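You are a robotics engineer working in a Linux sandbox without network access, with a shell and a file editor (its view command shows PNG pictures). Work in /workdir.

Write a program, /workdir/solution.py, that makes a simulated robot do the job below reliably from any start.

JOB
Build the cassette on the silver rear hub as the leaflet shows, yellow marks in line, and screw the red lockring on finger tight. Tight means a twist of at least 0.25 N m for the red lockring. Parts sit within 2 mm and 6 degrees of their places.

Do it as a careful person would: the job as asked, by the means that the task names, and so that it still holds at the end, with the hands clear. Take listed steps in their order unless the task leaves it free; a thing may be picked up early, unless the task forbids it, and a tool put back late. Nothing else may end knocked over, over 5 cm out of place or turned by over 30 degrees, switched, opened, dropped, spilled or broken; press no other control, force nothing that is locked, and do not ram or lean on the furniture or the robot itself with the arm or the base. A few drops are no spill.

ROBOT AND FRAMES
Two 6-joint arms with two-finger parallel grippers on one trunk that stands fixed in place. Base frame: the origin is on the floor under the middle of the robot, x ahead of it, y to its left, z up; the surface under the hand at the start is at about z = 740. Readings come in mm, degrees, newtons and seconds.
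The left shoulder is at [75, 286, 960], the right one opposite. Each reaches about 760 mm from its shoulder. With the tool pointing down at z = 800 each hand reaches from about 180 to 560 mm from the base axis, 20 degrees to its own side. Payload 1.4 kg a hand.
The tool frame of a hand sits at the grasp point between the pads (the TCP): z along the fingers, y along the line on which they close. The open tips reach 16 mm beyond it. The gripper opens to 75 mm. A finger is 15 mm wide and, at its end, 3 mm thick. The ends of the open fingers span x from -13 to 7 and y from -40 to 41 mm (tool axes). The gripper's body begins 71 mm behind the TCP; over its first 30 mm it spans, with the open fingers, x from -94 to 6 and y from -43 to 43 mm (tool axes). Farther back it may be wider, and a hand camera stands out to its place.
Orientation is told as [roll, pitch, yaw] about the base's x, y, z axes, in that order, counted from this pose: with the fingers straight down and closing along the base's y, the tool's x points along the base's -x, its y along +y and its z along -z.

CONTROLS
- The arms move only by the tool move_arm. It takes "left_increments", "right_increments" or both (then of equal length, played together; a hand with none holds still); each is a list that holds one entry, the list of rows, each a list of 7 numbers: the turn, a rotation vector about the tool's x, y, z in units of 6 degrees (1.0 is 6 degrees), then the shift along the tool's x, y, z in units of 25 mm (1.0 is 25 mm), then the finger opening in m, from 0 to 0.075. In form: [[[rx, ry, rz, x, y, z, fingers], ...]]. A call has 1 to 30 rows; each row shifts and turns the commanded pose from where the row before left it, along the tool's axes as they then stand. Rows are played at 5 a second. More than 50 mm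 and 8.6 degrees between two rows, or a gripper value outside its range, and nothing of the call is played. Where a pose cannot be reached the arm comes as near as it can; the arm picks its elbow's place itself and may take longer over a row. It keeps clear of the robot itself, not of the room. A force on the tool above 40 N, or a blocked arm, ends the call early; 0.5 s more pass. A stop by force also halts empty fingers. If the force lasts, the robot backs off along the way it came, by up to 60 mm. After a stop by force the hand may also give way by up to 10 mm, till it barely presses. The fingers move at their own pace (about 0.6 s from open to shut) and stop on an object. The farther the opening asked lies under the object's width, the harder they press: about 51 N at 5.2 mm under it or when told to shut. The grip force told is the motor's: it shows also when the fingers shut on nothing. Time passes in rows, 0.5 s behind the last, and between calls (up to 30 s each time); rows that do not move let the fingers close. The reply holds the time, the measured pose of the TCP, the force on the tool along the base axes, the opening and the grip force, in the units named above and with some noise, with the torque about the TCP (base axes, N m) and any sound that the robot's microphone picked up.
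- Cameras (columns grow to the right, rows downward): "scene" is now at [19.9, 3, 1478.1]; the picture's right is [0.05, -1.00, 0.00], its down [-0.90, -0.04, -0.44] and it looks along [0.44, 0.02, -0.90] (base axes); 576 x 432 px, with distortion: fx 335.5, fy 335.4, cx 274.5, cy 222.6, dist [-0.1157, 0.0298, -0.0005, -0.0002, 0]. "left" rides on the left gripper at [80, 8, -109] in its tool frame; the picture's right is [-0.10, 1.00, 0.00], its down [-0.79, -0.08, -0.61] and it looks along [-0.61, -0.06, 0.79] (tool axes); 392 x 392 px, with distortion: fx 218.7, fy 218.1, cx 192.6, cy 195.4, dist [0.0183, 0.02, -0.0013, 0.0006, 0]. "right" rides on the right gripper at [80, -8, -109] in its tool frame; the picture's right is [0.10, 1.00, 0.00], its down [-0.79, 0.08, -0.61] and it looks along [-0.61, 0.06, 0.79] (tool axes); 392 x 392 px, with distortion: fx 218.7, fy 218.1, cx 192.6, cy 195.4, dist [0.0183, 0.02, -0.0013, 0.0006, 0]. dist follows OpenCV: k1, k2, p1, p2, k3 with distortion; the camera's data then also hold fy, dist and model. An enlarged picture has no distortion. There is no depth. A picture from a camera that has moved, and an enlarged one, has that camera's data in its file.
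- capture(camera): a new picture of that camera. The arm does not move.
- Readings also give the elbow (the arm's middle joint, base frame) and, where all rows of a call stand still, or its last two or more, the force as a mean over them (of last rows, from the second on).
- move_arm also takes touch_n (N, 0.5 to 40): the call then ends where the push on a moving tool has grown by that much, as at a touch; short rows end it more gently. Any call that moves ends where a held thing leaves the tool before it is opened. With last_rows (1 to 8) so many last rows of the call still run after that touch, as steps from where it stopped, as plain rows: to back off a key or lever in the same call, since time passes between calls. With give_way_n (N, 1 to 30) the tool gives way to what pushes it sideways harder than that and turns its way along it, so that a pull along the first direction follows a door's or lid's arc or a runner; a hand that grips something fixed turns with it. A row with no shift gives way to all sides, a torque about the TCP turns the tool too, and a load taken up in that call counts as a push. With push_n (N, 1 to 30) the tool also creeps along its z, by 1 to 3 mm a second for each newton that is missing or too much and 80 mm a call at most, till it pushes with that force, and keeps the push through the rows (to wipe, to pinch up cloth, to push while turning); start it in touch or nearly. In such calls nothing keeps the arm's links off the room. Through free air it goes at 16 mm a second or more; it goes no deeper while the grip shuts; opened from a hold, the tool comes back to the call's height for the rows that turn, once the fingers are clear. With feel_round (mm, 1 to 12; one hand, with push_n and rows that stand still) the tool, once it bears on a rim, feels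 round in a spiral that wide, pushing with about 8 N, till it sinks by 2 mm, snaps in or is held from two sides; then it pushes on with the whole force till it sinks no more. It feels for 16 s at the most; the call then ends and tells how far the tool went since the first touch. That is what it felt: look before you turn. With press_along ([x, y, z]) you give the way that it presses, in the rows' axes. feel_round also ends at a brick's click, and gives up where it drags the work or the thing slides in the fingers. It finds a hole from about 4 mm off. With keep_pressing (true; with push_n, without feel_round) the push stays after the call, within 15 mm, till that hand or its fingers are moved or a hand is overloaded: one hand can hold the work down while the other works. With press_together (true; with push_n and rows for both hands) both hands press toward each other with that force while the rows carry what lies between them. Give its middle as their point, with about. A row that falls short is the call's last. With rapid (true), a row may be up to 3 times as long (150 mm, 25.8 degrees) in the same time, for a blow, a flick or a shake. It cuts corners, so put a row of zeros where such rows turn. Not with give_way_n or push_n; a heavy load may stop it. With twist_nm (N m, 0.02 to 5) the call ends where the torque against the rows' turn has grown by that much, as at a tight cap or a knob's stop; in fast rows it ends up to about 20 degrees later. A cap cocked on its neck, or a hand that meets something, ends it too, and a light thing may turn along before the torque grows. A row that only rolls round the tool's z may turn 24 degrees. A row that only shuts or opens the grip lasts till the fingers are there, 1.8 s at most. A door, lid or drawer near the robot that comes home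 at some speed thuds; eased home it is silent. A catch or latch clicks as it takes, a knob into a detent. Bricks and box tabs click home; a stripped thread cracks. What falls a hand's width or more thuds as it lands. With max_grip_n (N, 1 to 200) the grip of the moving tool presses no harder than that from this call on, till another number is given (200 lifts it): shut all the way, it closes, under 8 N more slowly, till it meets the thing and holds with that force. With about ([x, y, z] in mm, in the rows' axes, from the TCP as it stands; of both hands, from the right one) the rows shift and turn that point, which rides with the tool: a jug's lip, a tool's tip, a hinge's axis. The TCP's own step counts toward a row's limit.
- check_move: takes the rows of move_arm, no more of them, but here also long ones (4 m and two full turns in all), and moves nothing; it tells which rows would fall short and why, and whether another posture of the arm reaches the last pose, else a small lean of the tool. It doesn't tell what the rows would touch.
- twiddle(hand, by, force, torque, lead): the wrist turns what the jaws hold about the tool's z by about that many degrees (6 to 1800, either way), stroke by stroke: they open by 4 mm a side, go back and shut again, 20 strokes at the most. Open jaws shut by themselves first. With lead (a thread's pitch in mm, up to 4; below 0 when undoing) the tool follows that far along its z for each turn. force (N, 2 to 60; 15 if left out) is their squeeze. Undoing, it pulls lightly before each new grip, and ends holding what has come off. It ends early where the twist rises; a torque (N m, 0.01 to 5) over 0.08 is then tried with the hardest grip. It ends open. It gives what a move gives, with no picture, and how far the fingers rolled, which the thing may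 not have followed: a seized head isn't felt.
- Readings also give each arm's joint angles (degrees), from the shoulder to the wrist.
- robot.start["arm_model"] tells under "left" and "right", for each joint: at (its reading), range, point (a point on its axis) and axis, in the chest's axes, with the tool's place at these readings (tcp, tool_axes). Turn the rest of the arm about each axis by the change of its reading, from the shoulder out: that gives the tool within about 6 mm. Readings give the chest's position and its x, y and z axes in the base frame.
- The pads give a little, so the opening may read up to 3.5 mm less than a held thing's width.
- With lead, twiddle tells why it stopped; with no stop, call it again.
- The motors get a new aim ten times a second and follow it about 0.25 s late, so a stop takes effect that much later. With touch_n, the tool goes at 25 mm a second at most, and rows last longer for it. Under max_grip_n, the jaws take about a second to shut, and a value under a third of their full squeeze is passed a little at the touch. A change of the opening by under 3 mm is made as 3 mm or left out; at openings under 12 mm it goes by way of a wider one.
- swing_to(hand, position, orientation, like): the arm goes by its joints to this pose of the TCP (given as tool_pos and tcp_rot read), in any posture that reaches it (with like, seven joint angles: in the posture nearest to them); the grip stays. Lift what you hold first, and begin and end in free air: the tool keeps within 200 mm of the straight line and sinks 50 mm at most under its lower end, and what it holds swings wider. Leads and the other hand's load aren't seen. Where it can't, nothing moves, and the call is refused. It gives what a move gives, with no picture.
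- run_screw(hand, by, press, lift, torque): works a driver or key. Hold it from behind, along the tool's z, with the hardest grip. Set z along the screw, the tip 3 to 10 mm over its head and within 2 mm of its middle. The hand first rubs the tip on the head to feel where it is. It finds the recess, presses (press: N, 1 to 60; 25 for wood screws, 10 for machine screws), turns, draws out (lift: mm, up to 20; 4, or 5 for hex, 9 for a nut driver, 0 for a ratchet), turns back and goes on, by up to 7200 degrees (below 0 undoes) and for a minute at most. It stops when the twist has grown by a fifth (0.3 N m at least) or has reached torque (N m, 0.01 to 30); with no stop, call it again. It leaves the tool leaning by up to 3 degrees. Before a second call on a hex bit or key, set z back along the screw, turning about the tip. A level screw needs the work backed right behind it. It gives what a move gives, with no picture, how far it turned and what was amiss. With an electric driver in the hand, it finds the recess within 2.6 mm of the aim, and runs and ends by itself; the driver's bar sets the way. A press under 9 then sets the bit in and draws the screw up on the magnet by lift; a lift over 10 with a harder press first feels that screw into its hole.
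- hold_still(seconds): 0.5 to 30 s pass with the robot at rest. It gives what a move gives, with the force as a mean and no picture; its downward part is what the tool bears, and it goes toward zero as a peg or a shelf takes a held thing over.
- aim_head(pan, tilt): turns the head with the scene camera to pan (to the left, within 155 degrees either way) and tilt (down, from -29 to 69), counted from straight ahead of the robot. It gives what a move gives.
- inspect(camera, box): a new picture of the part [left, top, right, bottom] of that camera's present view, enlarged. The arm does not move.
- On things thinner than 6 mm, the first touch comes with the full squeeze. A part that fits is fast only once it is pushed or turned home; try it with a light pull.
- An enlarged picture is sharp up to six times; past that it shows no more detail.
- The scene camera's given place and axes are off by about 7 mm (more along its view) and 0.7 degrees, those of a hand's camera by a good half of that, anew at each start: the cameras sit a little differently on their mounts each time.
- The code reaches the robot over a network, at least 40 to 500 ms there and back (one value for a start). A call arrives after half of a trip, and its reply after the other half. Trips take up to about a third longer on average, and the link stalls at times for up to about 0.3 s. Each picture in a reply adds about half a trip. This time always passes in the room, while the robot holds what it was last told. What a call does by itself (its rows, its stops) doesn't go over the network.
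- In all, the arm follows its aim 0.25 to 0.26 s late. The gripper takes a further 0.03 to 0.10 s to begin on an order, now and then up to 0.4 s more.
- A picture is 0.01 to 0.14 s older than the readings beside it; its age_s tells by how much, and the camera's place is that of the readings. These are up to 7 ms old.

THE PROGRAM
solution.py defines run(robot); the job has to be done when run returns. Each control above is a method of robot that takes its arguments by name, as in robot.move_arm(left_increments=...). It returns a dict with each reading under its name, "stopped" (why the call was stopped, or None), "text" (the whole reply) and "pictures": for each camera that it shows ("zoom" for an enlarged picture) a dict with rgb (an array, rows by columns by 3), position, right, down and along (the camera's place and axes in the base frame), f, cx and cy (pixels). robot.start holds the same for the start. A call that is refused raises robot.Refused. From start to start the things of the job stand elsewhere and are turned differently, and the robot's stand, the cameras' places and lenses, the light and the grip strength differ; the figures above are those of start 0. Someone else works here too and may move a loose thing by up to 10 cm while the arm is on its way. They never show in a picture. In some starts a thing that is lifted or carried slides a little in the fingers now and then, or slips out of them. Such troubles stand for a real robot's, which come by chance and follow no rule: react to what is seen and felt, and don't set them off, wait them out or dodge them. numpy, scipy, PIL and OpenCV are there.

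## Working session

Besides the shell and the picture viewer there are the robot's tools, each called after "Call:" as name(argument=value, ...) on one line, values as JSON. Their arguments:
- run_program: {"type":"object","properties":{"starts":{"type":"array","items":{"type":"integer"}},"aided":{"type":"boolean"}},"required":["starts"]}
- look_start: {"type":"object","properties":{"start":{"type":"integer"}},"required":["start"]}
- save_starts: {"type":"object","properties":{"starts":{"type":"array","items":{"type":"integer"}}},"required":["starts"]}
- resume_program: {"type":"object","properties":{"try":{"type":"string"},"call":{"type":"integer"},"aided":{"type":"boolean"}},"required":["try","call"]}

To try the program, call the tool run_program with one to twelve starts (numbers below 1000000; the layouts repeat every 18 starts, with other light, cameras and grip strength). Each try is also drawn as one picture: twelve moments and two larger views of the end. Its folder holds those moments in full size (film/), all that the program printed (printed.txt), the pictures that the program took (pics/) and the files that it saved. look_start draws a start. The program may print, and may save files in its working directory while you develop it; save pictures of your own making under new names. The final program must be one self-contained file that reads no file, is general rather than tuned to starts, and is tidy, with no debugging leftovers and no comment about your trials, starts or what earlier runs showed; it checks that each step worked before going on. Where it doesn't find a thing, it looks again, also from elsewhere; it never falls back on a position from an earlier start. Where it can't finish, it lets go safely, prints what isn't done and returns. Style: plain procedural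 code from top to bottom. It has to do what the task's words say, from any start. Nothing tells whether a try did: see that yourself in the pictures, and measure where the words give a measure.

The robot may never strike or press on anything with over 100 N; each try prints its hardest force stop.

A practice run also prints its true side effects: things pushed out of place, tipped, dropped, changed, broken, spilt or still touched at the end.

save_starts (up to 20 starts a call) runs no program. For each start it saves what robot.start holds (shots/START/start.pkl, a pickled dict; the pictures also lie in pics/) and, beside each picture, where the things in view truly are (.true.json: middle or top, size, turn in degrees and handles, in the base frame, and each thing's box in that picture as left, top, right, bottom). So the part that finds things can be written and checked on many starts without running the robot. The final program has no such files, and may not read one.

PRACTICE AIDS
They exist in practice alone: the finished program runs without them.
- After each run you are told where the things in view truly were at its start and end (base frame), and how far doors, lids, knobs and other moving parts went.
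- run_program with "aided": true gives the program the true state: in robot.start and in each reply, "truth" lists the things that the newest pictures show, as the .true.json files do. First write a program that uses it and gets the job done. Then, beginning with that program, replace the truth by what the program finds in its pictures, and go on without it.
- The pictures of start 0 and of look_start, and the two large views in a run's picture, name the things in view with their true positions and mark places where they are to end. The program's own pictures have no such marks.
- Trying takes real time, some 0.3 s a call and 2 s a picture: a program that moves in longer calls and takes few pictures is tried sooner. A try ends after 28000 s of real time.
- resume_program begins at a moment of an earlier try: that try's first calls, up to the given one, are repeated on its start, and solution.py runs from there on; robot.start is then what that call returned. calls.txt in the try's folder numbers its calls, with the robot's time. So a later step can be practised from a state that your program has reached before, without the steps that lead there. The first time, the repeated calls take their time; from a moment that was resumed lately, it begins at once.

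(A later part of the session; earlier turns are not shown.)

```bash
cd /workdir; cat dev/src/40_arms* dev/src/50_looking*
```

```text
# ---------------------------------------------------------------- the arms' geometry

JOINT_RANGE = np.array([[-148, 173], [-88, 118], [2, 175], [-88, 88], [2, 178], [-118, 118]], float)
UPPER_ARM, FOREARM, FOREARM_CRANK, WRIST_LINK = 264.0, 252.24, 13.761, 74.0
WRIST_TO_TCP = np.array([166.3, 0.0, -44.0])
WRIST_TO_TOOL = about("y", 90)
FULL_OPENING = 75.0
BODY = slice(12, None)
JOINT_FRICTION = np.array([0.35, -0.7, 0.4, 0.5, 0.45, 0.4])


def shoulder_of(side):
    return np.array([60.0, 300.0 * side, 960.0])


def arm_at(side, joints):
    """The tool's pose at these joint angles, and the places of the elbow and the two wrist joints."""
    axes = about("z", -side * joints[0])
    shoulder = shoulder_of(side) + axes @ [20, 0, 0]
    axes = axes @ about("y", joints[1])
    elbow = shoulder + axes @ [0, 0, UPPER_ARM]
    axes = axes @ about("y", joints[2] - 90)
    pitch_joint = elbow + axes @ [245, 0, 60]
    axes = axes @ about("y", joints[3])
    wrist = pitch_joint + axes @ [WRIST_LINK, 0, 0]
    axes = axes @ about("z", side * (joints[4] - 90)) @ about("x", -side * joints[5])
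    return (wrist + axes @ WRIST_TO_TCP, axes @ WRIST_TO_TOOL), (elbow, pitch_joint, wrist)


def pose_at(side, joints):
    return arm_at(side, joints)[0]


def joints_for(side, pose):
    """The joint angles for a pose of the tool, and the room they leave to their limits."""
    axes = pose[1] @ WRIST_TO_TOOL.T
    wrist = pose[0] - axes @ WRIST_TO_TCP - shoulder_of(side)
    axes = about("z", -bearing(wrist)) @ axes
    pitch = np.arctan2(-axes[2, 0], axes[0, 0])
    yaw = np.degrees(np.arcsin(np.clip(axes[1, 0], -1, 1)))
    roll = np.degrees(np.arctan2(-axes[1, 2], axes[1, 1]))
    out = norm(wrist[:2]) - 20 - WRIST_LINK * np.cos(pitch)
    rise = wrist[2] + WRIST_LINK * np.sin(pitch)
    bend = np.arccos(np.clip((out ** 2 + rise ** 2 - UPPER_ARM ** 2 - FOREARM ** 2) / (2 * UPPER_ARM * FOREARM), -1, 1))
    lift = np.degrees(np.arctan2(out, rise) - np.arctan2(FOREARM * np.sin(bend), UPPER_ARM + FOREARM * np.cos(bend)))
    elbow = np.degrees(bend) + FOREARM_CRANK
    joints = np.array([-side * bearing(wrist), lift, elbow, wrap(np.degrees(pitch) - lift - elbow + 90),
                       90 + side * yaw, -side * roll])
    room = min((joints - JOINT_RANGE[:, 0]).min(), (JOINT_RANGE[:, 1] - joints).min(),
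               (UPPER_ARM + FOREARM - np.hypot(out, rise)) / 2 - 2, (norm(wrist[:2]) - 100) / 3)
    return joints, room


def leaning(azimuth, lean):
    """Tool axes with the fingers leaning from straight down toward azimuth, closing level."""
    return about("z", azimuth) @ about("y", -lean) @ HAND_DOWN


def hand_balls(side, opening):
    """Balls (middle and radius, in the tool's frame) that stand for the fingers, the gripper and its camera."""
    balls = [(x, s * (opening / 2 + y), z, y) for s in (1, -1)
             for x, z, y in ((5, 14, 2), (-3, 14, 2), (3, -10, 4), (-22, -10, 4), (-2, -35, 9), (-40, -35, 9))]
    balls += [(x, y, z, 3) for x in (-91, -68, -44, -20, 3) for y in (-40, 0, 40) for z in (-65, -98)]
    balls += [(-44, 0, z, 32) for z in (-120, -160)] + [(86, 9 * side, -118, 30), (35, 0, -115, 22)]
    return np.array(balls, float)


def arm_balls(side, joints, opening):
    (place, axes), (elbow, pitch_joint, wrist) = arm_at(side, joints)
    balls = hand_balls(side, opening)
    links = [elbow + (pitch_joint - elbow) * f for f in (0.25, 0.5, 0.75, 1.0)] + [wrist]
    return np.vstack([np.column_stack([balls[:, :3] @ axes.T + place, balls[:, 3]]),
                      np.column_stack([links, np.full(len(links), 42.0)])])


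def gap_to_posts(balls, posts):
    """The least gap between balls and upright posts, given as rows of x, y, top and radius."""
    beside = np.linalg.norm(balls[:, None, :2] - posts[:, :2], axis=2) - posts[:, 3]
    above = balls[:, None, 2] - posts[:, 2]
    gap = np.where((beside > 0) & (above > 0), np.hypot(beside, above), np.maximum(beside, above))
    return float((gap - balls[:, 3:]).min())


def gap_between(balls, others):
    return float((np.linalg.norm(balls[:, None, :3] - others[:, :3], axis=2) - balls[:, 3:] - others[:, 3]).min())


def gap_to_sight(balls, eye, target):
    """The least gap between balls and the line of sight from eye to target."""
    way = unit(target - eye)
    along = ((balls[:, :3] - eye) @ way).clip(0, norm(target - eye))
    return float((np.linalg.norm(balls[:, :3] - eye - along[:, None] * way, axis=1) - balls[:, 3]).min())


# ---------------------------------------------------------------- moving a hand
# A hand keeps the pose it was last told (aim), the pose it reads, how far the aim has to lead
# for the reading to arrive, and how its true pose differs from the reading (shift, twist).


def new_hand(name):
    return SimpleNamespace(name=name, side=SIDE[name], aim=None, read=None, opening=FULL_OPENING, width=FULL_OPENING,
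                           lead=np.zeros(6), shift=np.zeros(3), twist=np.eye(3), mount=None, held=None, force=np.zeros(3))


def note_readings(bench, reply):
    for hand in bench.hands.values():
        if hand.name + "_tool_pos" in reply:
            axes = Rotation.from_euler("xyz", reply[hand.name + "_tcp_rot"], degrees=True).as_matrix() @ HAND_DOWN
            hand.read = np.array(reply[hand.name + "_tool_pos"], float), axes
            hand.width = reply[hand.name + "_width"]
            hand.force = np.array(reply.get(hand.name + "_mean force", reply[hand.name + "_wrist_force"]), float)
            hand.torque = np.array(reply[hand.name + "_torque"], float)
    return reply


def true_pose(hand):
    return hand.read[0] + hand.shift, hand.twist @ hand.read[1]


def reading_for(hand, pose):
    return pose[0] - hand.shift, hand.twist.T @ pose[1]


def set_true_pose(hand, pose):
    hand.shift, hand.twist = pose[0] - hand.read[0], pose[1] @ hand.read[1].T


def true_joints(hand):
    return joints_for(hand.side, true_pose(hand))[0]


def line(start, end, step=25.0, swing=5.0):
    """Poses along the straight way from start to end, one for each row."""
    rotation = turn_vector(end[1] @ start[1].T)
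    count = max(1, int(np.ceil(max(norm(end[0] - start[0]) / step, norm(rotation) / swing))))
    return [(start[0] + (end[0] - start[0]) * f, turn(rotation * f) @ start[1]) for f in np.arange(1, count + 1) / count]


def play(bench, hand, aims, opening=None, rest=0, **limits):
    """Lead the hand through these aims, one in each row, with one opening or one for each of them.
    Gives why it stopped early, if it did."""
    openings = np.broadcast_to(hand.opening if opening is None else opening, max(len(aims), 1))
    steps = [(aim, width) for start, end, width in zip([hand.aim] + aims, aims, openings)
             for aim in line(start, end, 48, 8.4)]
    steps += [(aims[-1] if aims else hand.aim, openings[-1])] * rest
    for first in range(0, len(steps), 30):
        rows = []
        for aim, hand.opening in steps[first:first + 30]:
            shift, rotation = relative(hand.aim, aim)
            rows.append([float(v) for v in (*turn_vector(rotation) / 6, *shift / 25, hand.opening / 1000)])
            hand.aim = aim
        reply = note_readings(bench, bench.robot.move_arm(**{hand.name + "_increments": [rows]}, **limits))
        if reply["stopped"]:
            hand.aim = hand.read
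            return reply["stopped"]
    return None


def aim_for(hand, pose):
    place, axes = reading_for(hand, pose)
    return place + hand.lead[:3], turn(hand.lead[3:]) @ axes


def glide(bench, hand, pose, opening=None, step=25.0, swing=5.0, rest=1, **limits):
    """Move the hand straight to a true pose."""
    return play(bench, hand, line(hand.aim, aim_for(hand, pose), step, swing), opening, rest, **limits)


def trembling(hand, aims, strengths):
    """The same aims with a tremble of the joints on them, about as large as friction lets them trail."""
    return [pose_at(hand.side, joints_for(hand.side, aim)[0] + JOINT_FRICTION * strength * (-1) ** row)
            for row, (aim, strength) in enumerate(zip(aims, np.broadcast_to(strengths, len(aims))))]


def settle(bench, hand, pose, step=8.0):
    """Move to a true pose and shake the joints' friction out there. Gives what is left of the way."""
    way = line(hand.aim, aim_for(hand, pose), step, 3.0)
    aims = trembling(hand, way + way[-1:] * 11, np.r_[np.full(len(way) - 1, 1.8), np.linspace(1.8, 0.6, 12)])
    stopped = play(bench, hand, aims + way[-1:])
    if stopped:
        raise Trouble(f"the {hand.name} hand was stopped: {stopped}")
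    left = np.r_[pose[0] - true_pose(hand)[0], turn_vector(pose[1] @ true_pose(hand)[1].T)]
    hand.lead = np.clip(hand.lead + 0.7 * left, -12, 12)
    return left


def joint_line(side, start, end):
    """Joint angles along the way from start to end, one set for each row, eased at both ends."""
    (a, a_axes), (b, b_axes) = pose_at(side, start), pose_at(side, end)
    count = 1 + int(max(np.abs(end - start).max() / 4.5, norm(b - a) / 28, norm(turn_vector(b_axes @ a_axes.T)) / 5))
    share = np.arange(1, count + 2) / (count + 1)
    return [start + (end - start) * f for f in share - 0.08 * np.sin(2 * np.pi * share)]
# ---------------------------------------------------------------- looking

TABLE_HEIGHT = 740.0
WORK_AREA = (190, 690), (-560, 560)
SURE_SHARE = 0.42


def new_bench(robot):
    bench = SimpleNamespace(robot=robot, hands={name: new_hand(name) for name in SIDE}, lenses={}, hub=None, stack=[],
                            parts=[], posts=[], floor=TABLE_HEIGHT + 12)
    note_readings(bench, robot.start)
    for camera, picture in robot.start["pictures"].items():
        bench.lenses[camera] = make_view(picture, camera_pose(picture))
    for hand in bench.hands.values():
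        hand.aim = hand.read
        hand.mount = hand.given_mount = relative(hand.read, bench.lenses[hand.name]["pose"])
    return bench


def eye_of(bench, camera):
    if camera == "scene":
        return bench.lenses["scene"]["pose"]
    return compose(true_pose(bench.hands[camera]), bench.hands[camera].mount)


def look(bench, camera, centre, radius):
    """An enlarged view of the ball round centre."""
    lens = {**bench.lenses[camera], "pose": eye_of(bench, camera)}
    size = np.array(lens["image"].shape[1::-1], float)
    across = np.vstack([lens["pose"][1].T[:2], -lens["pose"][1].T[:2]])
    pixels = project(lens, centre + radius * across)
    half = size * np.clip((np.ptp(pixels, axis=0) / size).max() / 2, 1 / 12, 0.49)
    middle = np.clip(pixels.mean(0), half, size - half)
    box = [float(v) for v in (*(middle - half), *(middle + half))]
    picture = bench.robot.inspect(camera=camera, box=box)["pictures"]["zoom"]
    if camera != "scene":
        hand = bench.hands[camera]
        hand.read = compose(camera_pose(picture), inverse(hand.given_mount))
    return make_view(picture, eye_of(bench, camera))


def aim_head(bench, pan, tilt):
    note_readings(bench, bench.robot.aim_head(pan=pan, tilt=tilt))
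    picture = bench.robot.capture(camera="scene")["pictures"]["scene"]
    bench.lenses["scene"] = make_view(picture, camera_pose(picture))


def calibrate_camera(bench, hand):
    """Find from the open fingers how the hand's camera really sits. Tells whether they were seen."""
    hand.mount = hand.given_mount
    views = []
    for y in (-38, 38):
        view = look(bench, hand.name, compose(true_pose(hand), (np.array([3.0, y, 4.0]), np.eye(3)))[0], 22)
        views.append({**view, "pose": hand.given_mount})
    guesses = [(depth * unit(hand.given_mount[0]), np.eye(3)) for depth in range(-12, 13, 2)]
    fits = [locate(views, finger_outline, guess, [5, 5, 5, 0.4, 0.4, 0.4], 10) for guess in guesses]
    tool, share = max(fits, key=lambda fit: fit[1])
    hand.mount = relative(tool, hand.given_mount)
    return share > 0.6


def take_bearings(hand, seen, known):
    """A thing of known pose was seen at another through this hand's camera: correct the hand's true pose."""
    set_true_pose(hand, compose(known, relative(seen, true_pose(hand))))


def plan_view(bench, height):
    """The work area from straight above at this height, one pixel to the millimetre (rows along x)."""
    xs, ys = (np.arange(*span) for span in WORK_AREA)
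    points = np.stack(np.broadcast_arrays(xs[:, None], ys, height), -1).astype(float)
    plan, nearest = np.zeros(points.shape, np.float32), np.full(points.shape[:2], np.inf)
    for x in np.linspace(*WORK_AREA[0], 5)[1::2]:
        for y in np.linspace(*WORK_AREA[1], 9)[1::2]:
            view = look(bench, "scene", np.array([x, y, height]), 135)
            pixels = project(view, points)
            distance = np.hypot(points[..., 0] - x, points[..., 1] - y)
            better = in_picture(view, pixels, 1) & (distance < nearest)
            plan[better], nearest[better] = sample(view["image"], pixels)[better], distance[better]
    return plan


def peaks_of(score, count, apart):
    """The highest places of a score over the plan view, as (x, y)."""
    score, found = score.copy(), []
    for _ in range(count):
        row, column = np.unravel_index(score.argmax(), score.shape)
        found.append(np.array([row + WORK_AREA[0][0], column + WORK_AREA[1][0]], float))
        score[max(row - apart, 0):row + apart, max(column - apart, 0):column + apart] = -np.inf
    return found


def disc_grid(radius):
    x, y = np.mgrid[-radius:radius + 1, -radius:radius + 1]
    return np.hypot(x, y), np.arctan2(y, x)


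def correlate(image, kernel):
    return fftconvolve(image, kernel[::-1, ::-1], "same")


def teeth_score(plan, teeth):
    """How well a circle of that many teeth is centred on each place of the plan view."""
    radius, angle = disc_grid(int(radius_of(teeth)) + 2)
    band = (np.abs(radius - pitch_radius(teeth) + 1) < 2.5) * 1.0
    band /= band.sum()
    channels = np.moveaxis(np.log(plan + 10), 2, 0)
    kernel = band * np.exp(1j * teeth * angle)
    wave = sum(np.abs(correlate(c, kernel - band * kernel.sum())) ** 2 for c in channels)
    spread = sum(correlate(c * c, band) - correlate(c, band) ** 2 for c in channels)
    return wave / (spread + 0.003)


def ring_score(image, inner, outer):
    """How well a bright ring with these radii is centred on each place of the image."""
    image = cv2.GaussianBlur(image, (0, 0), 0.8)
    slope = cv2.Sobel(image, -1, 0, 1) + 1j * cv2.Sobel(image, -1, 1, 0)
    slope /= np.abs(slope) + 0.15
    radius, angle = disc_grid(int(outer) + 3)
    bands = [np.exp(-0.5 * (radius - r) ** 2) for r in (inner, outer)]
    rising, falling = (correlate(slope, band / band.sum() * np.exp(-1j * angle)).real for band in bands)
    return rising - falling


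def redness(image):
    return np.log((image[..., 0] + 10) / (image[..., 1] + 10))


def mark_turn(views, teeth, pose):
    """By how much the sprocket's pose has to be turned to face its yellow mark, and how clear that mark is."""
    spot = polar(np.array([[18.7], [19.7]] if teeth == 11 else [[20.5], [23.0]]), np.array([-3, 0, 3])).reshape(-1, 3)
    turns = np.arange(teeth) * 360 / teeth
    clear = np.zeros(teeth)
    for view in views:
        red, green, blue = np.moveaxis(colours(view, pose, np.array([spot @ about("z", t).T for t in turns])), -1, 0)
        yellow = np.median((green - blue) / (red + green + blue + 30) * (green + 10) ** 0.5, axis=1)
        clear += yellow - np.median(yellow)
    return turns[clear.argmax()], clear.max()


def fit_lying_part(bench, kind, place, span, depth):
    """Fit a part that lies level near place in the scene camera; gives its pose and the share matched."""
    view = look(bench, "scene", place, radius_of(kind) + span + 8)
    outline, spin = part_outline(kind), 180 / kind if kind in SPROCKETS else 0
    slack = [20, 20, depth, 1, 1, 30]
    pose, share = locate([view], outline, (place, np.eye(3)), slack, span, depth, 0, spin)
    if kind in SPROCKETS:
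        pose = pose[0], pose[1] @ about("z", mark_turn([view], kind, pose)[0])
        pose, share = refine([view], outline, pose, slack, (2.5, 1.5, 1.5))
    return (pose[0], about("z", heading(pose[1]))), share


def find_parts(bench, kinds):
    """Look over the work area for these parts; gives those that were found."""
    height = TABLE_HEIGHT + 31
    plan = plan_view(bench, height)
    found = []
    for kind in [kind for kind in (*SPROCKETS, "lockring", "spacer") if kind in kinds]:
        if kind in SPROCKETS:
            score = teeth_score(plan, kind)
        elif kind == "spacer":
            score = ring_score(-np.log(plan.mean(2) + 10), 16.8, 21.8)
        else:
            score = ring_score(redness(plan), 11.0, 20.5)
        sprockets = [part.pose[0][2] for part in found if part.kind in SPROCKETS]
        level, depth = (np.median(sprockets), 5) if len(sprockets) > 2 else (height, 15)
        wanted = kinds.count(kind)
        for spot in peaks_of(score, wanted + 8, 25):
            taken = [part.pose[0] for part in found] + ([bench.hub[0]] if bench.hub else [])
            if wanted and all(norm(place[:2] - spot) > 35 for place in taken):
                eye, place = eye_of(bench, "scene")[0], np.r_[spot, height]
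                place = eye + (place - eye) * (level - eye[2]) / (height - eye[2])
                pose, share = fit_lying_part(bench, kind, place, 6, depth)
                if share > SURE_SHARE:
                    found.append(SimpleNamespace(kind=kind, pose=pose, share=share))
                    wanted -= 1
    return found, plan


def find_hub(bench, plan):
    """The hub's pose, sought over the reddest broad patches of the plan view (its stand), or None."""
    outline = hub_outline(bench.stack)
    red = (redness(plan) > np.log((plan[..., 1] + 10) / (plan[..., 2] + 10)) + 0.25).astype(np.float32)
    for spot in peaks_of(cv2.blur(red, (121, 121)), 3, 80):
        place = np.r_[spot + [10, 0], TABLE_HEIGHT + 140]
        view = look(bench, "scene", place - 20 * UP, 75)
        pose, share = locate([view], outline, (place, about("z", 180)), [40, 40, 20, 1, 1, 20], 35, 15, 0, 30)
        if share > 0.55:
            return pose
    return None
```

```bash
cd /workdir; cat dev/src/60_travel* dev/src/70_grasps* dev/src/80_picking* dev/src/85_placing*
```

```text
# ---------------------------------------------------------------- ways through free air

SAFE_GAP = 18.0
LEAFLET_STEPS = ((105, 50), (135, 120), (170, 260))


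def park_pose(side):
    return np.array([270.0, 520.0 * side, 990.0]), leaning(35 * side, 10)


def obstacles(bench, except_for=None):
    """Upright posts (x, y, top, radius) for the board, the parts and their pedestals, the hub and the leaflet."""
    posts = [(0, 0, bench.floor, 5000)] + list(bench.posts)
    posts += [(*part.pose[0][:2], part.pose[0][2] + 2, radius_of(part.kind)) for part in bench.parts
              if part is not except_for]
    if bench.hub is None:
        return np.array(posts + [(0, 0, TABLE_HEIGHT + 170, 5000)], float)
    x, y, top = bench.hub[0]
    posts += [(x, y, top + AXLE_HEIGHT, 18), (x, y, top - FREEHUB_LENGTH, 45), (x, y, bench.floor + 15, 85)]
    posts += [(x, y, top + pose[0][2], radius_of(kind)) for kind, pose in bench.stack]
    posts += [(x + behind + 5000, y, bench.floor + height, 5000) for behind, height in LEAFLET_STEPS]
    return np.array(posts, float)


def balls_of(hand, joints):
    """Balls for the arm and for what it holds."""
    balls = arm_balls(hand.side, joints, hand.opening)
    if hand.held is None:
        return balls
    place, axes = compose(pose_at(hand.side, joints), hand.held.grip)
    rim = np.vstack([polar(radius_of(hand.held.kind) * f, np.arange(0, 360, 30), -3) for f in (0.4, 0.7, 1.0)])
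    return np.vstack([balls, np.column_stack([rim @ axes.T + place, np.full(len(rim), 4.0)])])


def ways_between(hand, start, end):
    """Lists of joint angles to go by, the shortest first."""
    def raised(joints, lift):
        return joints_for(hand.side, shifted(pose_at(hand.side, joints), lift * UP))[0]

    low, high = (pose_at(hand.side, joints)[0][2] for joints in (start, end))
    park = joints_for(hand.side, park_pose(hand.side))[0]
    ways = [[]] + [[raised((start + end) / 2, lift)] for lift in (40, 80, 130)]
    for height in TABLE_HEIGHT + np.array([130, 180, 220, 270]):
        up, down = raised(start, max(height - low, 0)), raised(end, max(height - high, 0))
        ways += [[up], [down], [up, down], [up, raised((up + down) / 2, 60), down], [up, park, down]]
    ways = [[start] + way + [end] for way in ways]
    return sorted(ways, key=lambda way: np.abs(np.diff(way, axis=0)).max(1).sum() + 5 * len(way))


def travel(bench, hand, pose, opening=None):
    """Take the hand to a true pose by a way that keeps clear of the things and of the other arm."""
    hand.opening = hand.opening if opening is None else opening
    other = bench.hands[OTHER[hand.name]]
    posts, other_arm = obstacles(bench), balls_of(other, true_joints(other))

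    def gap(joints):
        balls = balls_of(hand, joints)
        return min(gap_to_posts(balls, posts), gap_between(balls, other_arm) - 10)

    start, end = true_joints(hand), joints_for(hand.side, pose)[0]
    needed = min(SAFE_GAP, gap(start) - 2, gap(end) - 2)
    for way in ways_between(hand, start, end):
        steps = [joints for a, b in zip(way, way[1:]) if np.abs(a - b).max() > 0.1
                 for joints in joint_line(hand.side, a, b)]
        aims = [reading_for(hand, pose_at(hand.side, joints)) for joints in steps]
        if all(joints_for(hand.side, aim)[1] > 0 and gap(joints) > needed for aim, joints in zip(aims, steps)):
            stopped = play(bench, hand, aims, rest=1)
            if stopped:
                raise Trouble(f"the {hand.name} arm was stopped on its way: {stopped}")
            return
    raise Trouble(f"there is no free way for the {hand.name} arm")
# ---------------------------------------------------------------- choosing a grasp
# Parts that fit between the fingers are taken by the rim. The wider sprockets are pinched by
# their faces where they overhang the pedestal: the hand comes in pitched, to clear the board.

TIP_DEPTH = {"spacer": 2.5, "lockring": -0.6, 11: 2.5, 13: 3.0}
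PINCH_OPENING = 22.0


def is_pinched(kind):
    return 2 * radius_of(kind) > FULL_OPENING


def rim_grasp(kind, azimuth, lean):
    """The tool's pose in the part's frame, with the fingertips just below the rim."""
    height = TIP_DEPTH.get(kind, 3.5) + rim_height_of(kind) / 2
    sin, cos = np.sin(np.radians(lean)), np.cos(np.radians(lean))
    inward = min(max(height, 3.0) / max(2 * sin * cos, 0.01), 5.5)
    contact = np.array([7 - inward * cos, 0, 16 - height / cos + inward * sin])
    axes = leaning(azimuth, lean)
    return -rim_height_of(kind) / 2 * UP - axes @ contact, axes


def pinch_depth(kind):
    return min(18.0, radius_of(kind) - 26)


def pinch_grasp(kind, azimuth, roll, skew, pitch):
    """The tool's pose in the part's frame, pitched about the middle of the pinch."""
    axes = leaning(azimuth, 90 - pitch) @ about("z", roll)
    middle = polar(pinch_depth(kind) / 2 - radius_of(kind), azimuth + skew, -0.9)
    return middle - axes @ [0, 0, 16 - pinch_depth(kind) / 2], axes


def grasps_of(kind):
    """The tool's poses for holding the part, each with its poses for taking it and their costs."""
    if not is_pinched(kind):
        for azimuth, lean in product(range(0, 360, 10), range(0, 46, 5)):
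            yield rim_grasp(kind, azimuth, lean), [(rim_grasp(kind, azimuth, lean), 0.25 * lean)]
        return
    for azimuth, roll, skew in product(range(0, 360, 8), (90, -90), (0, -25, 25, -45, 45)):
        yield pinch_grasp(kind, azimuth, roll, skew, 0), (
            (pinch_grasp(kind, azimuth, roll, skew, pitch), 0.4 * (pitch - 22) + 0.1 * abs(skew)) for pitch in (22, 28, 34, 40))


def backward_of(pose):
    """The level direction in which a leaning or pitched hand draws back."""
    along = pose[1][:, 2] - (pose[1][:, 0] if abs(pose[1][2, 1]) < 0.3 else 0)
    return -unit(along * [1, 1, 0])


def ready_pose(kind, pose):
    """Where the hand waits to look at the part before it goes to the pose for taking it."""
    return shifted(pose, 22 * UP + 32 * backward_of(pose) if is_pinched(kind) else 35 * UP)


def postures_for(side, poses):
    """The joint angles for all these poses and the least room that they leave, or None."""
    postures, least = [], np.inf
    for pose in poses:
        joints, room = joints_for(side, pose)
        if room < 3:
            return None
        postures.append(joints)
        least = min(least, room)
    return postures, least


def plan_grasp(bench, part):
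    """The hand and the grasp that leave the most room at the part and at the hub."""
    posts, eye = obstacles(bench, part), eye_of(bench, "scene")[0]
    opening = PINCH_OPENING if is_pinched(part.kind) else FULL_OPENING
    best = None
    for hand in bench.hands.values():
        across = max(0.0, hand.side * (bench.hub[0][1] - part.pose[0][1]))
        for hold, takes in grasps_of(part.kind):
            at_hub = compose(bench.hub, hold)
            placing = postures_for(hand.side, [at_hub, shifted(at_hub, 35 * UP)])
            for take, cost in takes if placing else []:
                at_part = compose(part.pose, take)
                taking = postures_for(hand.side, [at_part, ready_pose(part.kind, at_part), shifted(at_part, 60 * UP)])
                if not taking:
                    continue
                postures = placing[0] + taking[0]
                bodies = [arm_balls(hand.side, postures[i], opening)[BODY] for i in (0, 2, 3)]
                gap = min(gap_to_posts(body, posts) for body in bodies)
                sight = gap_to_sight(bodies[0], eye, bench.hub[0])
                room = min(placing[1], taking[1])
                score = 6 * min(room, 16) ** 0.5 + 2 * min(gap, 6) + 0.3 * min(sight, 25) - cost - 0.03 * across
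                if gap > 1 and (best is None or score > best.score):
                    best = SimpleNamespace(hand=hand, take=take, hold=hold, postures=postures, score=score,
                                           info=(room, gap, sight))
    if best is None:
        raise Trouble(f"neither hand can bring the {name_of(part.kind)} to the hub")
    return best


def watch_poses(hand, target):
    """Poses from which the hand's camera sees the target from the side, clear of its own fingers."""
    for azimuth, elevation, distance, roll in product(range(50, 131, 20), (30, 42, 54), (230, 290, 360), range(0, 360, 30)):
        back = polar(np.cos(np.radians(elevation)), azimuth * hand.side, np.sin(np.radians(elevation)))
        right = unit(np.cross(UP, back))
        axes = np.column_stack([right, np.cross(-back, right), -back]) @ about("z", roll) @ about("x", -18)
        yield compose((target + distance * back, axes), inverse(hand.mount)), 0.12 * abs(azimuth - 85) + 0.03 * distance


def plan_watch(bench, hand, postures):
    """A pose from which this hand watches the hub while the other one goes through these postures."""
    posts, eye, hub = obstacles(bench), eye_of(bench, "scene")[0], bench.hub[0]
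    workers = [arm_balls(-hand.side, joints, FULL_OPENING) for joints in postures]
    choices = []
    for pose, cost in watch_poses(hand, hub):
        joints, room = joints_for(hand.side, pose)
        if room > 8:
            balls = arm_balls(hand.side, joints, FULL_OPENING)
            gap = min(gap_to_posts(balls, posts), gap_between(balls, np.vstack(workers)) - 20)
            sight = min(gap_to_sight(workers[0][BODY], compose(pose, hand.mount)[0], hub),
                        gap_to_sight(balls, eye, hub) - 30)
            away = norm(pose[0] - true_pose(hand)[0]) + norm(turn_vector(pose[1] @ true_pose(hand)[1].T))
            score = 0.5 * min(room, 16) + 0.3 * min(gap, 50) + 0.4 * min(sight, 40) - cost + 3 * (away < 30)
            if gap > 25:
                choices.append((score, pose, away < 30, (room, gap, sight)))
    if not choices:
        raise Trouble(f"the {hand.name} hand finds no place to watch the hub from")
    return max(choices, key=lambda choice: choice[0])[1:]
# ---------------------------------------------------------------- picking a part up


def sight_part(bench, hand, part, span):
    """Look at a lying part with the hand's camera and correct the hand's true pose by it."""
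    wide = span > 8
    view = look(bench, hand.name, part.pose[0], radius_of(part.kind) + span + 4)
    spin = 6 * wide if part.kind in SPROCKETS else 0
    slack = [span, span, span, 4, 4, 4] if wide else [span, span, span, 1.5, 1.5, 1.5]
    seen, share = locate([view], part_outline(part.kind), part.pose, slack, span, 0.5 * span * wide, 5 * wide, spin)
    note("sight", view, [(part_outline(part.kind), seen)], share, seen[0] - part.pose[0], turn_vector(seen[1] @ part.pose[1].T))
    if share < SURE_SHARE:
        raise Trouble(f"the {name_of(part.kind)} is not where it was")
    take_bearings(hand, seen, part.pose)


def close_in(bench, hand, part, target, tolerance):
    """Settle at a pose beside the part, and correct it till the hand's camera agrees."""
    for _ in range(5):
        settle(bench, hand, target)
        sight_part(bench, hand, part, 4)
        note("close_in", target[0] - true_pose(hand)[0], turn_vector(target[1] @ true_pose(hand)[1].T))
        if (np.abs(target[0] - true_pose(hand)[0]) < tolerance).all():
            return


def take_by_rim(bench, hand, part, target):
    snug = hand.opening - 2 * radius_of(part.kind) < 8
    beside = shifted(target, 18 * backward_of(target) * snug)
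    close_in(bench, hand, part, shifted(beside, 12 * UP), 3.0)
    if snug:
        close_in(bench, hand, part, beside, 1.0)
    close_in(bench, hand, part, target, [1.5, 1.5, 0.6])
    grip = relative(true_pose(hand), part.pose)
    play(bench, hand, [], 0.0, rest=5, max_grip_n=200)
    return grip[0] * [1, 0, 1], grip[1]


def take_by_faces(bench, hand, part, target, hold):
    back = backward_of(target)
    close_in(bench, hand, part, shifted(target, (pinch_depth(part.kind) + 6) * back + 3 * UP), 2.0)
    close_in(bench, hand, part, shifted(target, 1.0 * UP), 1.5)
    pitch = np.degrees(np.arcsin(-target[1][2, 2]))
    hinge, middle = part.pose[0] - 20 * back - 2 * UP, target[0] + target[1][:, 2] * (16 - pinch_depth(part.kind) / 2)
    shares = np.linspace(0, 1, 9)[1:]
    lifts = [turn(np.cross(back, UP) * pitch * share) @ (middle - hinge) + hinge - middle for share in shares]
    play(bench, hand, [aim_for(hand, shifted(target, lift + 2 * UP)) for lift in lifts], PINCH_OPENING - 12 * shares)
    play(bench, hand, [], 0.0, rest=4, max_grip_n=200)
    return inverse(hold)


def pick(bench, part, grasp):
    """Take the part off its pedestal and lift it."""
    hand, target = grasp.hand, compose(part.pose, grasp.take)
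    opening = PINCH_OPENING if is_pinched(part.kind) else min(FULL_OPENING, 2 * radius_of(part.kind) + 16)
    travel(bench, hand, shifted(ready_pose(part.kind, target), 15 * UP), opening)
    sight_part(bench, hand, part, 22)
    glide(bench, hand, ready_pose(part.kind, target), step=10)
    sight_part(bench, hand, part, 10)
    if is_pinched(part.kind):
        grip = take_by_faces(bench, hand, part, target, grasp.hold)
    else:
        grip = take_by_rim(bench, hand, part, target)
    hand.held = SimpleNamespace(kind=part.kind, grip=grip)
    bench.parts = [other for other in bench.parts if other is not part]
    bench.posts.append((*part.pose[0][:2], bench.floor + 25, 21.5))
    play(bench, hand, [shifted(hand.aim, lift * UP) for lift in (3, 7, 12, 20, 30, 40)], rest=1)
    note("picked", hand.width, hand.force)
# ---------------------------------------------------------------- putting a part on the hub


def hub_middle(bench):
    return bench.hub[0] - 10 * UP


def sight_hub(bench, watcher):
    """Fit the hub anew in the scene camera, and find from it where the watching hand truly is."""
    outline = hub_outline(bench.stack)
    radius = max([45] + [radius_of(kind) + 12 for kind, _ in bench.stack[-3:]])
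    view = look(bench, "scene", hub_middle(bench), radius)
    pose, share = locate([view], outline, bench.hub, [3, 3, 0.05, 0.05, 0.05, 3], 6)
    note("hub scene", view, [(outline, pose)], share, pose[0] - bench.hub[0], turn_vector(pose[1] @ bench.hub[1].T))
    if share < SURE_SHARE:
        raise Trouble("the hub is not where it was")
    bench.hub = pose
    for span in (45, 5):
        wide = span > 8
        view = look(bench, watcher.name, hub_middle(bench), radius + span * wide)
        seen, share = locate([view], outline, bench.hub, [span] * 3 + [5] * 3, span, 15 * wide, 5 * wide, 6 * wide)
        note("hub hand", view, [(outline, seen)], share, seen[0] - bench.hub[0], turn_vector(seen[1] @ bench.hub[1].T))
        if share < SURE_SHARE:
            raise Trouble("the hub can't be made out from the side")
        take_bearings(watcher, seen, bench.hub)


def sight_held(bench, hand, span):
    """The held part's pose from the scene camera and the watching hand; corrects the hand's true pose."""
    kind, wide = hand.held.kind, span > 5
    guess = compose(true_pose(hand), hand.held.grip)
    views = [look(bench, camera, guess[0], radius_of(kind) + span + 8) for camera in ("scene", OTHER[hand.name])]
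    spin = 8 * wide if kind in SPROCKETS else 0
    seen, share = locate(views, part_outline(kind), guess, [span] * 3 + [6 if wide else 3] * 3, span, span * wide, 7 * wide, spin)
    for view in views:
        note("held", view, [(part_outline(kind), seen)], share, seen[0] - guess[0], turn_vector(seen[1] @ guess[1].T))
    set_true_pose(hand, compose(seen, inverse(hand.held.grip)))
    place, axes = relative(bench.hub, seen)
    note("on hub", place + height_of(kind) * -UP, turn_vector(axes))
    return seen, share


def over_hub(bench, hand, height, yaw=0.0):
    """The tool's pose that holds the part in line with the hub, its underside this high over the freehub."""
    part = (height + height_of(hand.held.kind)) * UP, about("z", yaw)
    return compose(compose(bench.hub, part), inverse(hand.held.grip))
```

```bash
cd /workdir; cat dev/harness.py dev/steps.py dev/e5.py dev/mk.sh dev/show.py dev/fake.py; cat runs/014_start1/log.txt | tail -40; ls runs/014_start1
```

```text
import pickle,time,base64,zlib,os
np.set_printoptions(precision=2,suppress=True,linewidth=200)
DEV=SimpleNamespace(n=0,calls=0,clock=0,save=True,log=open('log.txt','w'))
def fmt(v):
    return f'{v:.2f}' if isinstance(v,(float,np.floating)) else str(v)
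def note(tag,*a):
    if a and isinstance(a[0],dict):
        view,items=a[:2]; a=a[2:]; DEV.n+=1; tag=f'{tag} #{DEV.n}'
        if DEV.save:
            os.makedirs('fit',exist_ok=True)
            im=((view['image']/255.)**.7*255).astype(np.uint8); im=cv2.resize(im,None,fx=1.5,fy=1.5,interpolation=cv2.INTER_CUBIC)
            for outline,pose in items:
                P,u,n,w=projected_edges(view,outline,pose)
                if len(P):
                    o,s=nearest_edges(view,u,n,1.5)
                    for p,b,c in zip(u,o,s): cv2.circle(im,tuple(int(round((v+.5)*12-4)) for v in p),7,(0,255,0) if abs(b)<.8 and c>.3 else (255,0,0),-1,cv2.LINE_AA,3)
            cv2.putText(im,tag,(5,18),0,.6,(255,255,0),2); cv2.imwrite(f'fit_{DEV.n:03d}.jpg',im[...,::-1])
            pickle.dump(({k:v for k,v in view.items() if k not in('image','edge maps','hidden')},view['image'].astype(np.uint8),[p for _,p in items]),open(f'fit_{DEV.n:03d}.pkl','wb'))
    print(f'[{DEV.calls} {DEV.clock:.0f}s]',tag,*map(fmt,a),file=DEV.log,flush=True)
class Counting:
    def __init__(s,r): s.r=r; s.start=r.start; s.Refused=r.Refused
    def __getattr__(s,k):
        def f(**kw):
            r=getattr(s.r,k)(**kw); DEV.calls+=1; DEV.clock=r.get('clock',DEV.clock); DEV.last=r
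            if r.get('stopped'): note('STOPPED',r['stopped'])
            return r
        return f
def checkpoint(bench,name,**extra):
    robot,bench.robot=bench.robot,None; L=bench.lenses
    bench.lenses={k:{**v,'image':np.zeros(v['image'].shape,np.uint8)} for k,v in L.items()}
    open(f'cp_{name}.txt','w').write(base64.b64encode(zlib.compress(pickle.dumps((bench,extra,DEV.calls)))).decode())
    bench.robot,bench.lenses=robot,L; note('CHECKPOINT',name,DEV.calls)
def restore(robot):
    bench,extra,DEV.calls=pickle.loads(zlib.decompress(base64.b64decode(STATE))); bench.robot=Counting(robot); return bench,SimpleNamespace(**extra)
def snap(bench,cam,centre,radius,tag='snap'):
    note(tag,look(bench,cam,centre,radius),[])
def setup(robot):
    bench=new_bench(Counting(robot))
    for hand in bench.hands.values():
        travel(bench,hand,park_pose(hand.side),75.)
    aim_head(bench,0,62)
    for hand in bench.hands.values():
        note('cal',calibrate_camera(bench,hand), relative(hand.given_mount,hand.mount)[0])
    bench.parts,plan=find_parts(bench,LEAFLET_ORDER)
    bench.hub=find_hub(bench,plan)
    bench.floor=np.median([p.pose[0][2] for p in bench.parts if p.kind in SPROCKETS])-22
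    note('found',len(bench.parts),bench.hub[0],bench.floor)
    for p in bench.parts:
        if p.kind not in SPROCKETS: p.pose=(p.pose[0],about('z',heading(bench.hub[1])))
    checkpoint(bench,'survey')
    return bench
def fetch(bench,kind):
    part=min((p for p in bench.parts if p.kind==kind),key=lambda p:norm(p.pose[0]-bench.hub[0]))
    grasp=plan_grasp(bench,part); hand=grasp.hand; watcher=bench.hands[OTHER[hand.name]]
    z=(part.pose[1]@grasp.take[1])[:,2]; note('PART',kind,hand.name,bearing(z),np.degrees(np.arccos(-z[2])),np.array(grasp.info))
    pose,there,info=plan_watch(bench,watcher,grasp.postures)
    if not there: travel(bench,watcher,pose,75.)
    sight_hub(bench,watcher)
    pick(bench,part,grasp)
    checkpoint(bench,f'picked{kind}',hand=hand)
    travel(bench,hand,over_hub(bench,hand,30))
    sight_held(bench,hand,15)
    settle(bench,hand,over_hub(bench,hand,14)); sight_held(bench,hand,4)
    for k in range(2):
        settle(bench,hand,over_hub(bench,hand,3)); sight_held(bench,hand,3)
    checkpoint(bench,f'hover{kind}',hand=hand)
    return hand
def where(bench,hand):
    p,a=relative(bench.hub,compose(true_pose(hand),hand.held.grip)); note('read',p-height_of(hand.held.kind)*UP,turn_vector(a),hand.force)
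def run(robot):
    bench,x=restore(robot); hand=x.hand
    for h in bench.hands.values(): h.lead=np.r_[h.lead[:3],0,0,0]
    for k in range(3):
        settle(bench,hand,over_hub(bench,hand,2.5)); sight_held(bench,hand,3)
    hs=np.linspace(2.5,-20,41)
    for k in range(0,40,8):
        play(bench,hand,trembling(hand,[aim_for(hand,over_hub(bench,hand,h)) for h in hs[k:k+8]],1.5)); where(bench,hand)
        if relative(bench.hub,compose(true_pose(hand),hand.held.grip))[0][2]-hs[k+8]>9: break
    sight_held(bench,hand,3)
    checkpoint(bench,'in28',hand=hand)
#!/bin/bash
# mk.sh experiment.py [checkpoint file]
cd /workdir; for f in dev/src/*.py; do cat $f; echo; echo; done > solution.py; cat dev/harness.py dev/steps.py $1 >> solution.py
if [ -n "$2" ]; then echo "STATE='$(cat $2)'" >> solution.py; fi; python3 -m py_compile solution.py
import sys,glob,cv2,numpy as np
sys.path.insert(0,'/workdir/dev')
from plot import grid
R=sys.argv[1]
R=sorted(glob.glob('/workdir/runs/*'))[-1] if R=='-' else sorted(glob.glob(f'/workdir/runs/{R}*'))[0]
cols=int(sys.argv[2]); ims=[]
for n in sys.argv[3:]:
    im=cv2.imread(f'{R}/fit_{int(n):03d}.jpg')[...,::-1].copy()
    if im.shape[1]>700: lab=im[:24,:250].copy(); im=im[32:620,138:726].copy(); im[:24,:250]=lab
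    s=min(588,1700//cols); ims.append(cv2.resize(im,(s,s),interpolation=cv2.INTER_AREA))
grid(ims,cols)
LAY={28:(15,325,-78),24:(20,170,-105),21:(-145,335,-70),19:(-130,210,-98),15:(-145,100,-108),17:(30,-140,-76),11:(35,-243,-102),13:(35,-335,-81)}
HUBS=[(435,-5),(485,-5),(435,-55),(485,95),(435,45),(535,-55),(485,-55),(535,45),(535,-5),(485,-105),(435,95)]
def fake(hub):
    b=new_bench(SimpleNamespace(start=pickle.load(open('shots/0/start.pkl','rb'))))
    b.hub=(np.array([*hub,880.]),about('z',180)); H=np.array([*hub,0.])
    b.parts=[SimpleNamespace(kind=N,pose=(H+(x,y,773.8 if N==11 else 770.8),about('z',a-90))) for N,(x,y,a) in LAY.items()]
    b.parts+=[SimpleNamespace(kind='spacer',pose=(H+(x,y,773.8),about('z',180))) for x in(-75,-160) for y in(-125,-200,-275)]
    b.parts+=[SimpleNamespace(kind='lockring',pose=(H+(-110,-350,771),about('z',180)))]
    b.floor=749
    return b
[64 76s] held #1 0.86 [-0.11  0.18  0.21] [ 0.   -0.13 -0.  ]
[64 76s] held #2 0.86 [-0.11  0.18  0.21] [ 0.   -0.13 -0.  ]
[64 76s] on hub [ 0.35 -0.07  2.41] [-0.36 -0.62 -0.02]
[67 79s] held #3 0.84 [0.64 1.14 0.39] [0.02 0.05 0.08]
[67 79s] held #4 0.84 [0.64 1.14 0.39] [0.02 0.05 0.08]
[67 79s] on hub [ 0.01 -0.63  3.01] [-0.07 -0.7  -0.04]
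[70 83s] held #5 0.87 [ 0.04 -0.53 -0.55] [0.   0.03 0.03]
[70 83s] held #6 0.87 [ 0.04 -0.53 -0.55] [0.   0.03 0.03]
[70 83s] on hub [-0.04  0.13  0.64] [-0.22 -0.15  0.09]
[71 86s] read [-0.45 -2.01 -1.63] [ 0.03  1.35 -0.22] [ 0.  -0.9  0.3]
[72 88s] read [-1.17 -1.7  -3.66] [ 0.1   1.47 -0.22] [-0.9 -0.6  2. ]
[73 90s] read [ -1.13  -1.55 -10.19] [-0.02  1.55 -0.02] [-1.3 -0.2  1.8]
[74 92s] read [ -1.39  -2.03 -14.28] [ 0.05  1.26 -0.02] [-2.6 -0.5  1.8]
[75 94s] read [ -1.14  -1.8  -19.14] [-0.02  1.14  0.08] [-1.6 -0.6  1.6]
[77 94s] held #7 0.87 [-0.8  -1.45  0.75] [ 0.04 -0.03 -0.18]
[77 94s] held #8 0.87 [-0.8  -1.45  0.75] [ 0.04 -0.03 -0.18]
[77 94s] on hub [ -0.32  -0.36 -18.39] [-0.06  1.17 -0.1 ]
[77 94s] CHECKPOINT in28 77
calls.txt
cp_in28.txt
film
film.png
fit
fit_001.jpg
fit_001.pkl
fit_002.jpg
fit_002.pkl
fit_003.jpg
fit_003.pkl
fit_004.jpg
fit_004.pkl
fit_005.jpg
fit_005.pkl
fit_006.jpg
fit_006.pkl
fit_007.jpg
fit_007.pkl
fit_008.jpg
fit_008.pkl
log.txt
pics
printed.txt
solution.py
```

View /workdir/runs/014_start1/film.png

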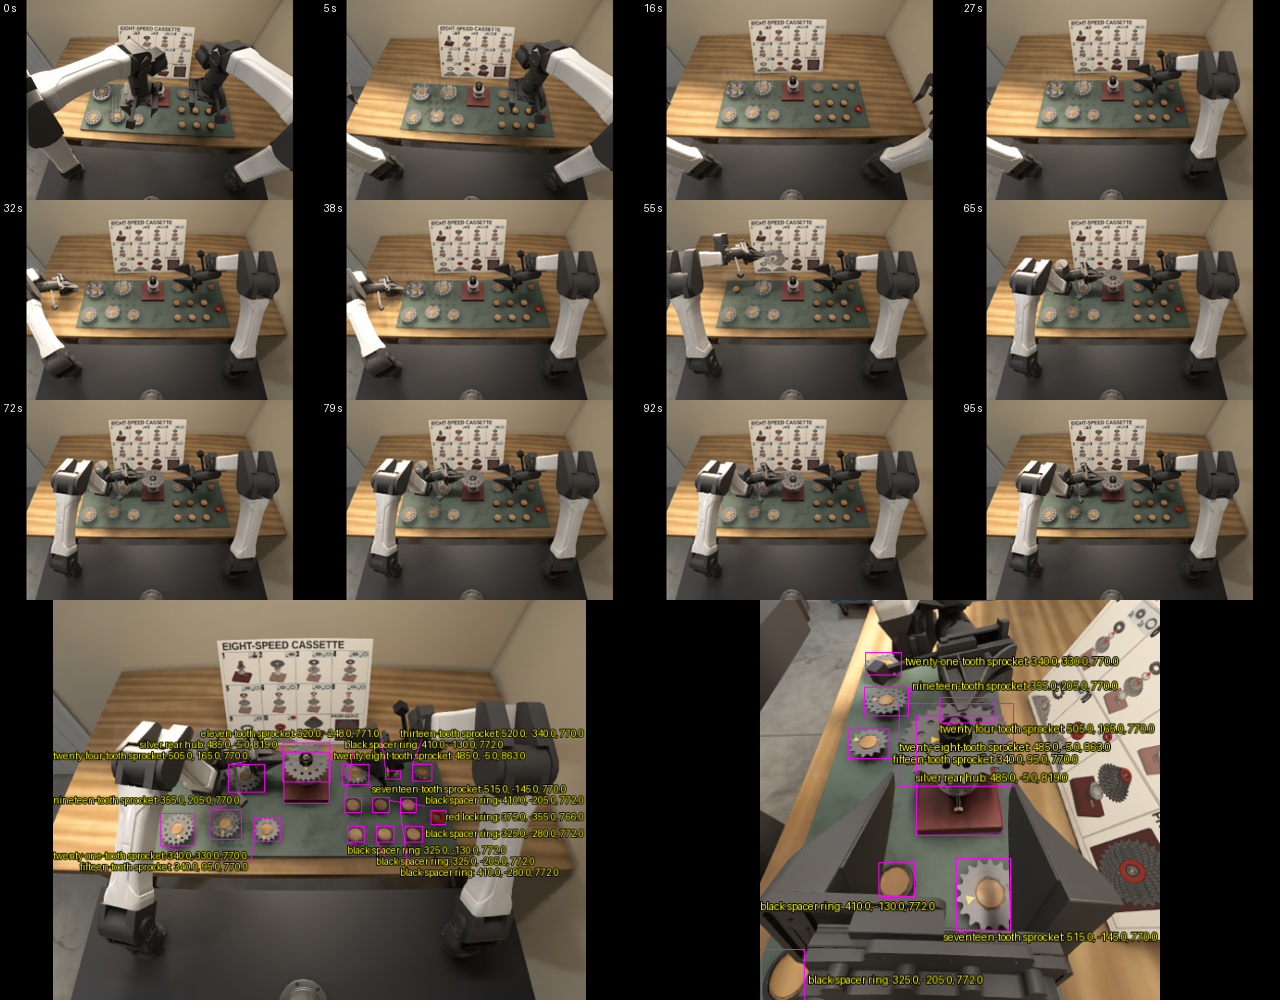

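```bash
cd /workdir; cat runs/013_start1/log.txt; python3 dev/show.py 014 2 5 6 7 8
```

```text
[6 10s] cal True [-0.7  -0.77 -3.15]
[8 10s] cal True [ 2.51 -4.64  4.04]
[33 10s] found 15 [481.35   2.34 873.92] 740.94
[33 10s] CHECKPOINT survey 33
[33 10s] PART 28 left -63.94 68.00 [ 12.93   8.17 115.29]
[35 26s] hub scene #1 0.87 [-0.01  0.01  0.  ] [0.   0.   0.24]
[36 26s] hub hand #2 0.72 [-0.57  1.67 -2.49] [-1.88 -2.9   1.35]
[37 26s] hub hand #3 0.82 [ 0.13  0.36 -0.4 ] [-0.28  0.04  0.13]
[39 32s] sight #4 0.87 [ 3.35 -8.82 10.13] [-0.75  1.51  0.  ]
[41 34s] sight #5 0.89 [-0.05 -0.32 -0.14] [-0.02  0.02 -0.01]
[43 38s] sight #6 0.82 [0.26 0.93 0.09] [0.05 0.01 0.12]
[43 38s] close_in [0.49 0.48 0.05] [ 0.06 -0.12  0.21]
[45 42s] sight #7 0.79 [-0.32 -0.16 -1.06] [ 0.06 -0.03 -0.15]
[45 42s] close_in [1.09 0.44 0.63] [ 0.25 -0.45  0.01]
[48 48s] picked 1.20 [ 0.9  0.8 -2.1]
[48 48s] CHECKPOINT picked28 48
[52 59s] held #8 0.86 [-2.72 -2.39  4.52] [ 0.18  1.09 -0.3 ]
[52 59s] held #9 0.86 [-2.72 -2.39  4.52] [ 0.18  1.09 -0.3 ]
[52 59s] on hub [ 2.49  0.95 31.14] [-0.61 -1.91  0.01]
[55 65s] held #10 0.84 [-1.18 -0.85 -0.12] [-0.02  0.07 -0.11]
[55 65s] held #11 0.84 [-1.18 -0.85 -0.12] [-0.02  0.07 -0.11]
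[55 65s] on hub [ 1.22 -0.03  7.98] [-0.47 -0.81 -0.2 ]
[58 68s] held #12 0.82 [-0.26  0.09 -0.14] [ 0.01 -0.02  0.  ]
[58 68s] held #13 0.82 [-0.26  0.09 -0.14] [ 0.01 -0.02  0.  ]
[58 68s] on hub [-0.29 -0.36  1.98] [-0.26 -0.84  0.1 ]
[61 72s] held #14 0.88 [ 0.08 -0.49 -0.4 ] [ 0.05  0.1  -0.02]
[61 72s] held #15 0.88 [ 0.08 -0.49 -0.4 ] [ 0.05  0.1  -0.02]
[61 72s] on hub [ 0.82 -0.09  1.71] [-0.29 -1.04 -0.02]
[61 72s] CHECKPOINT hover28 61
```

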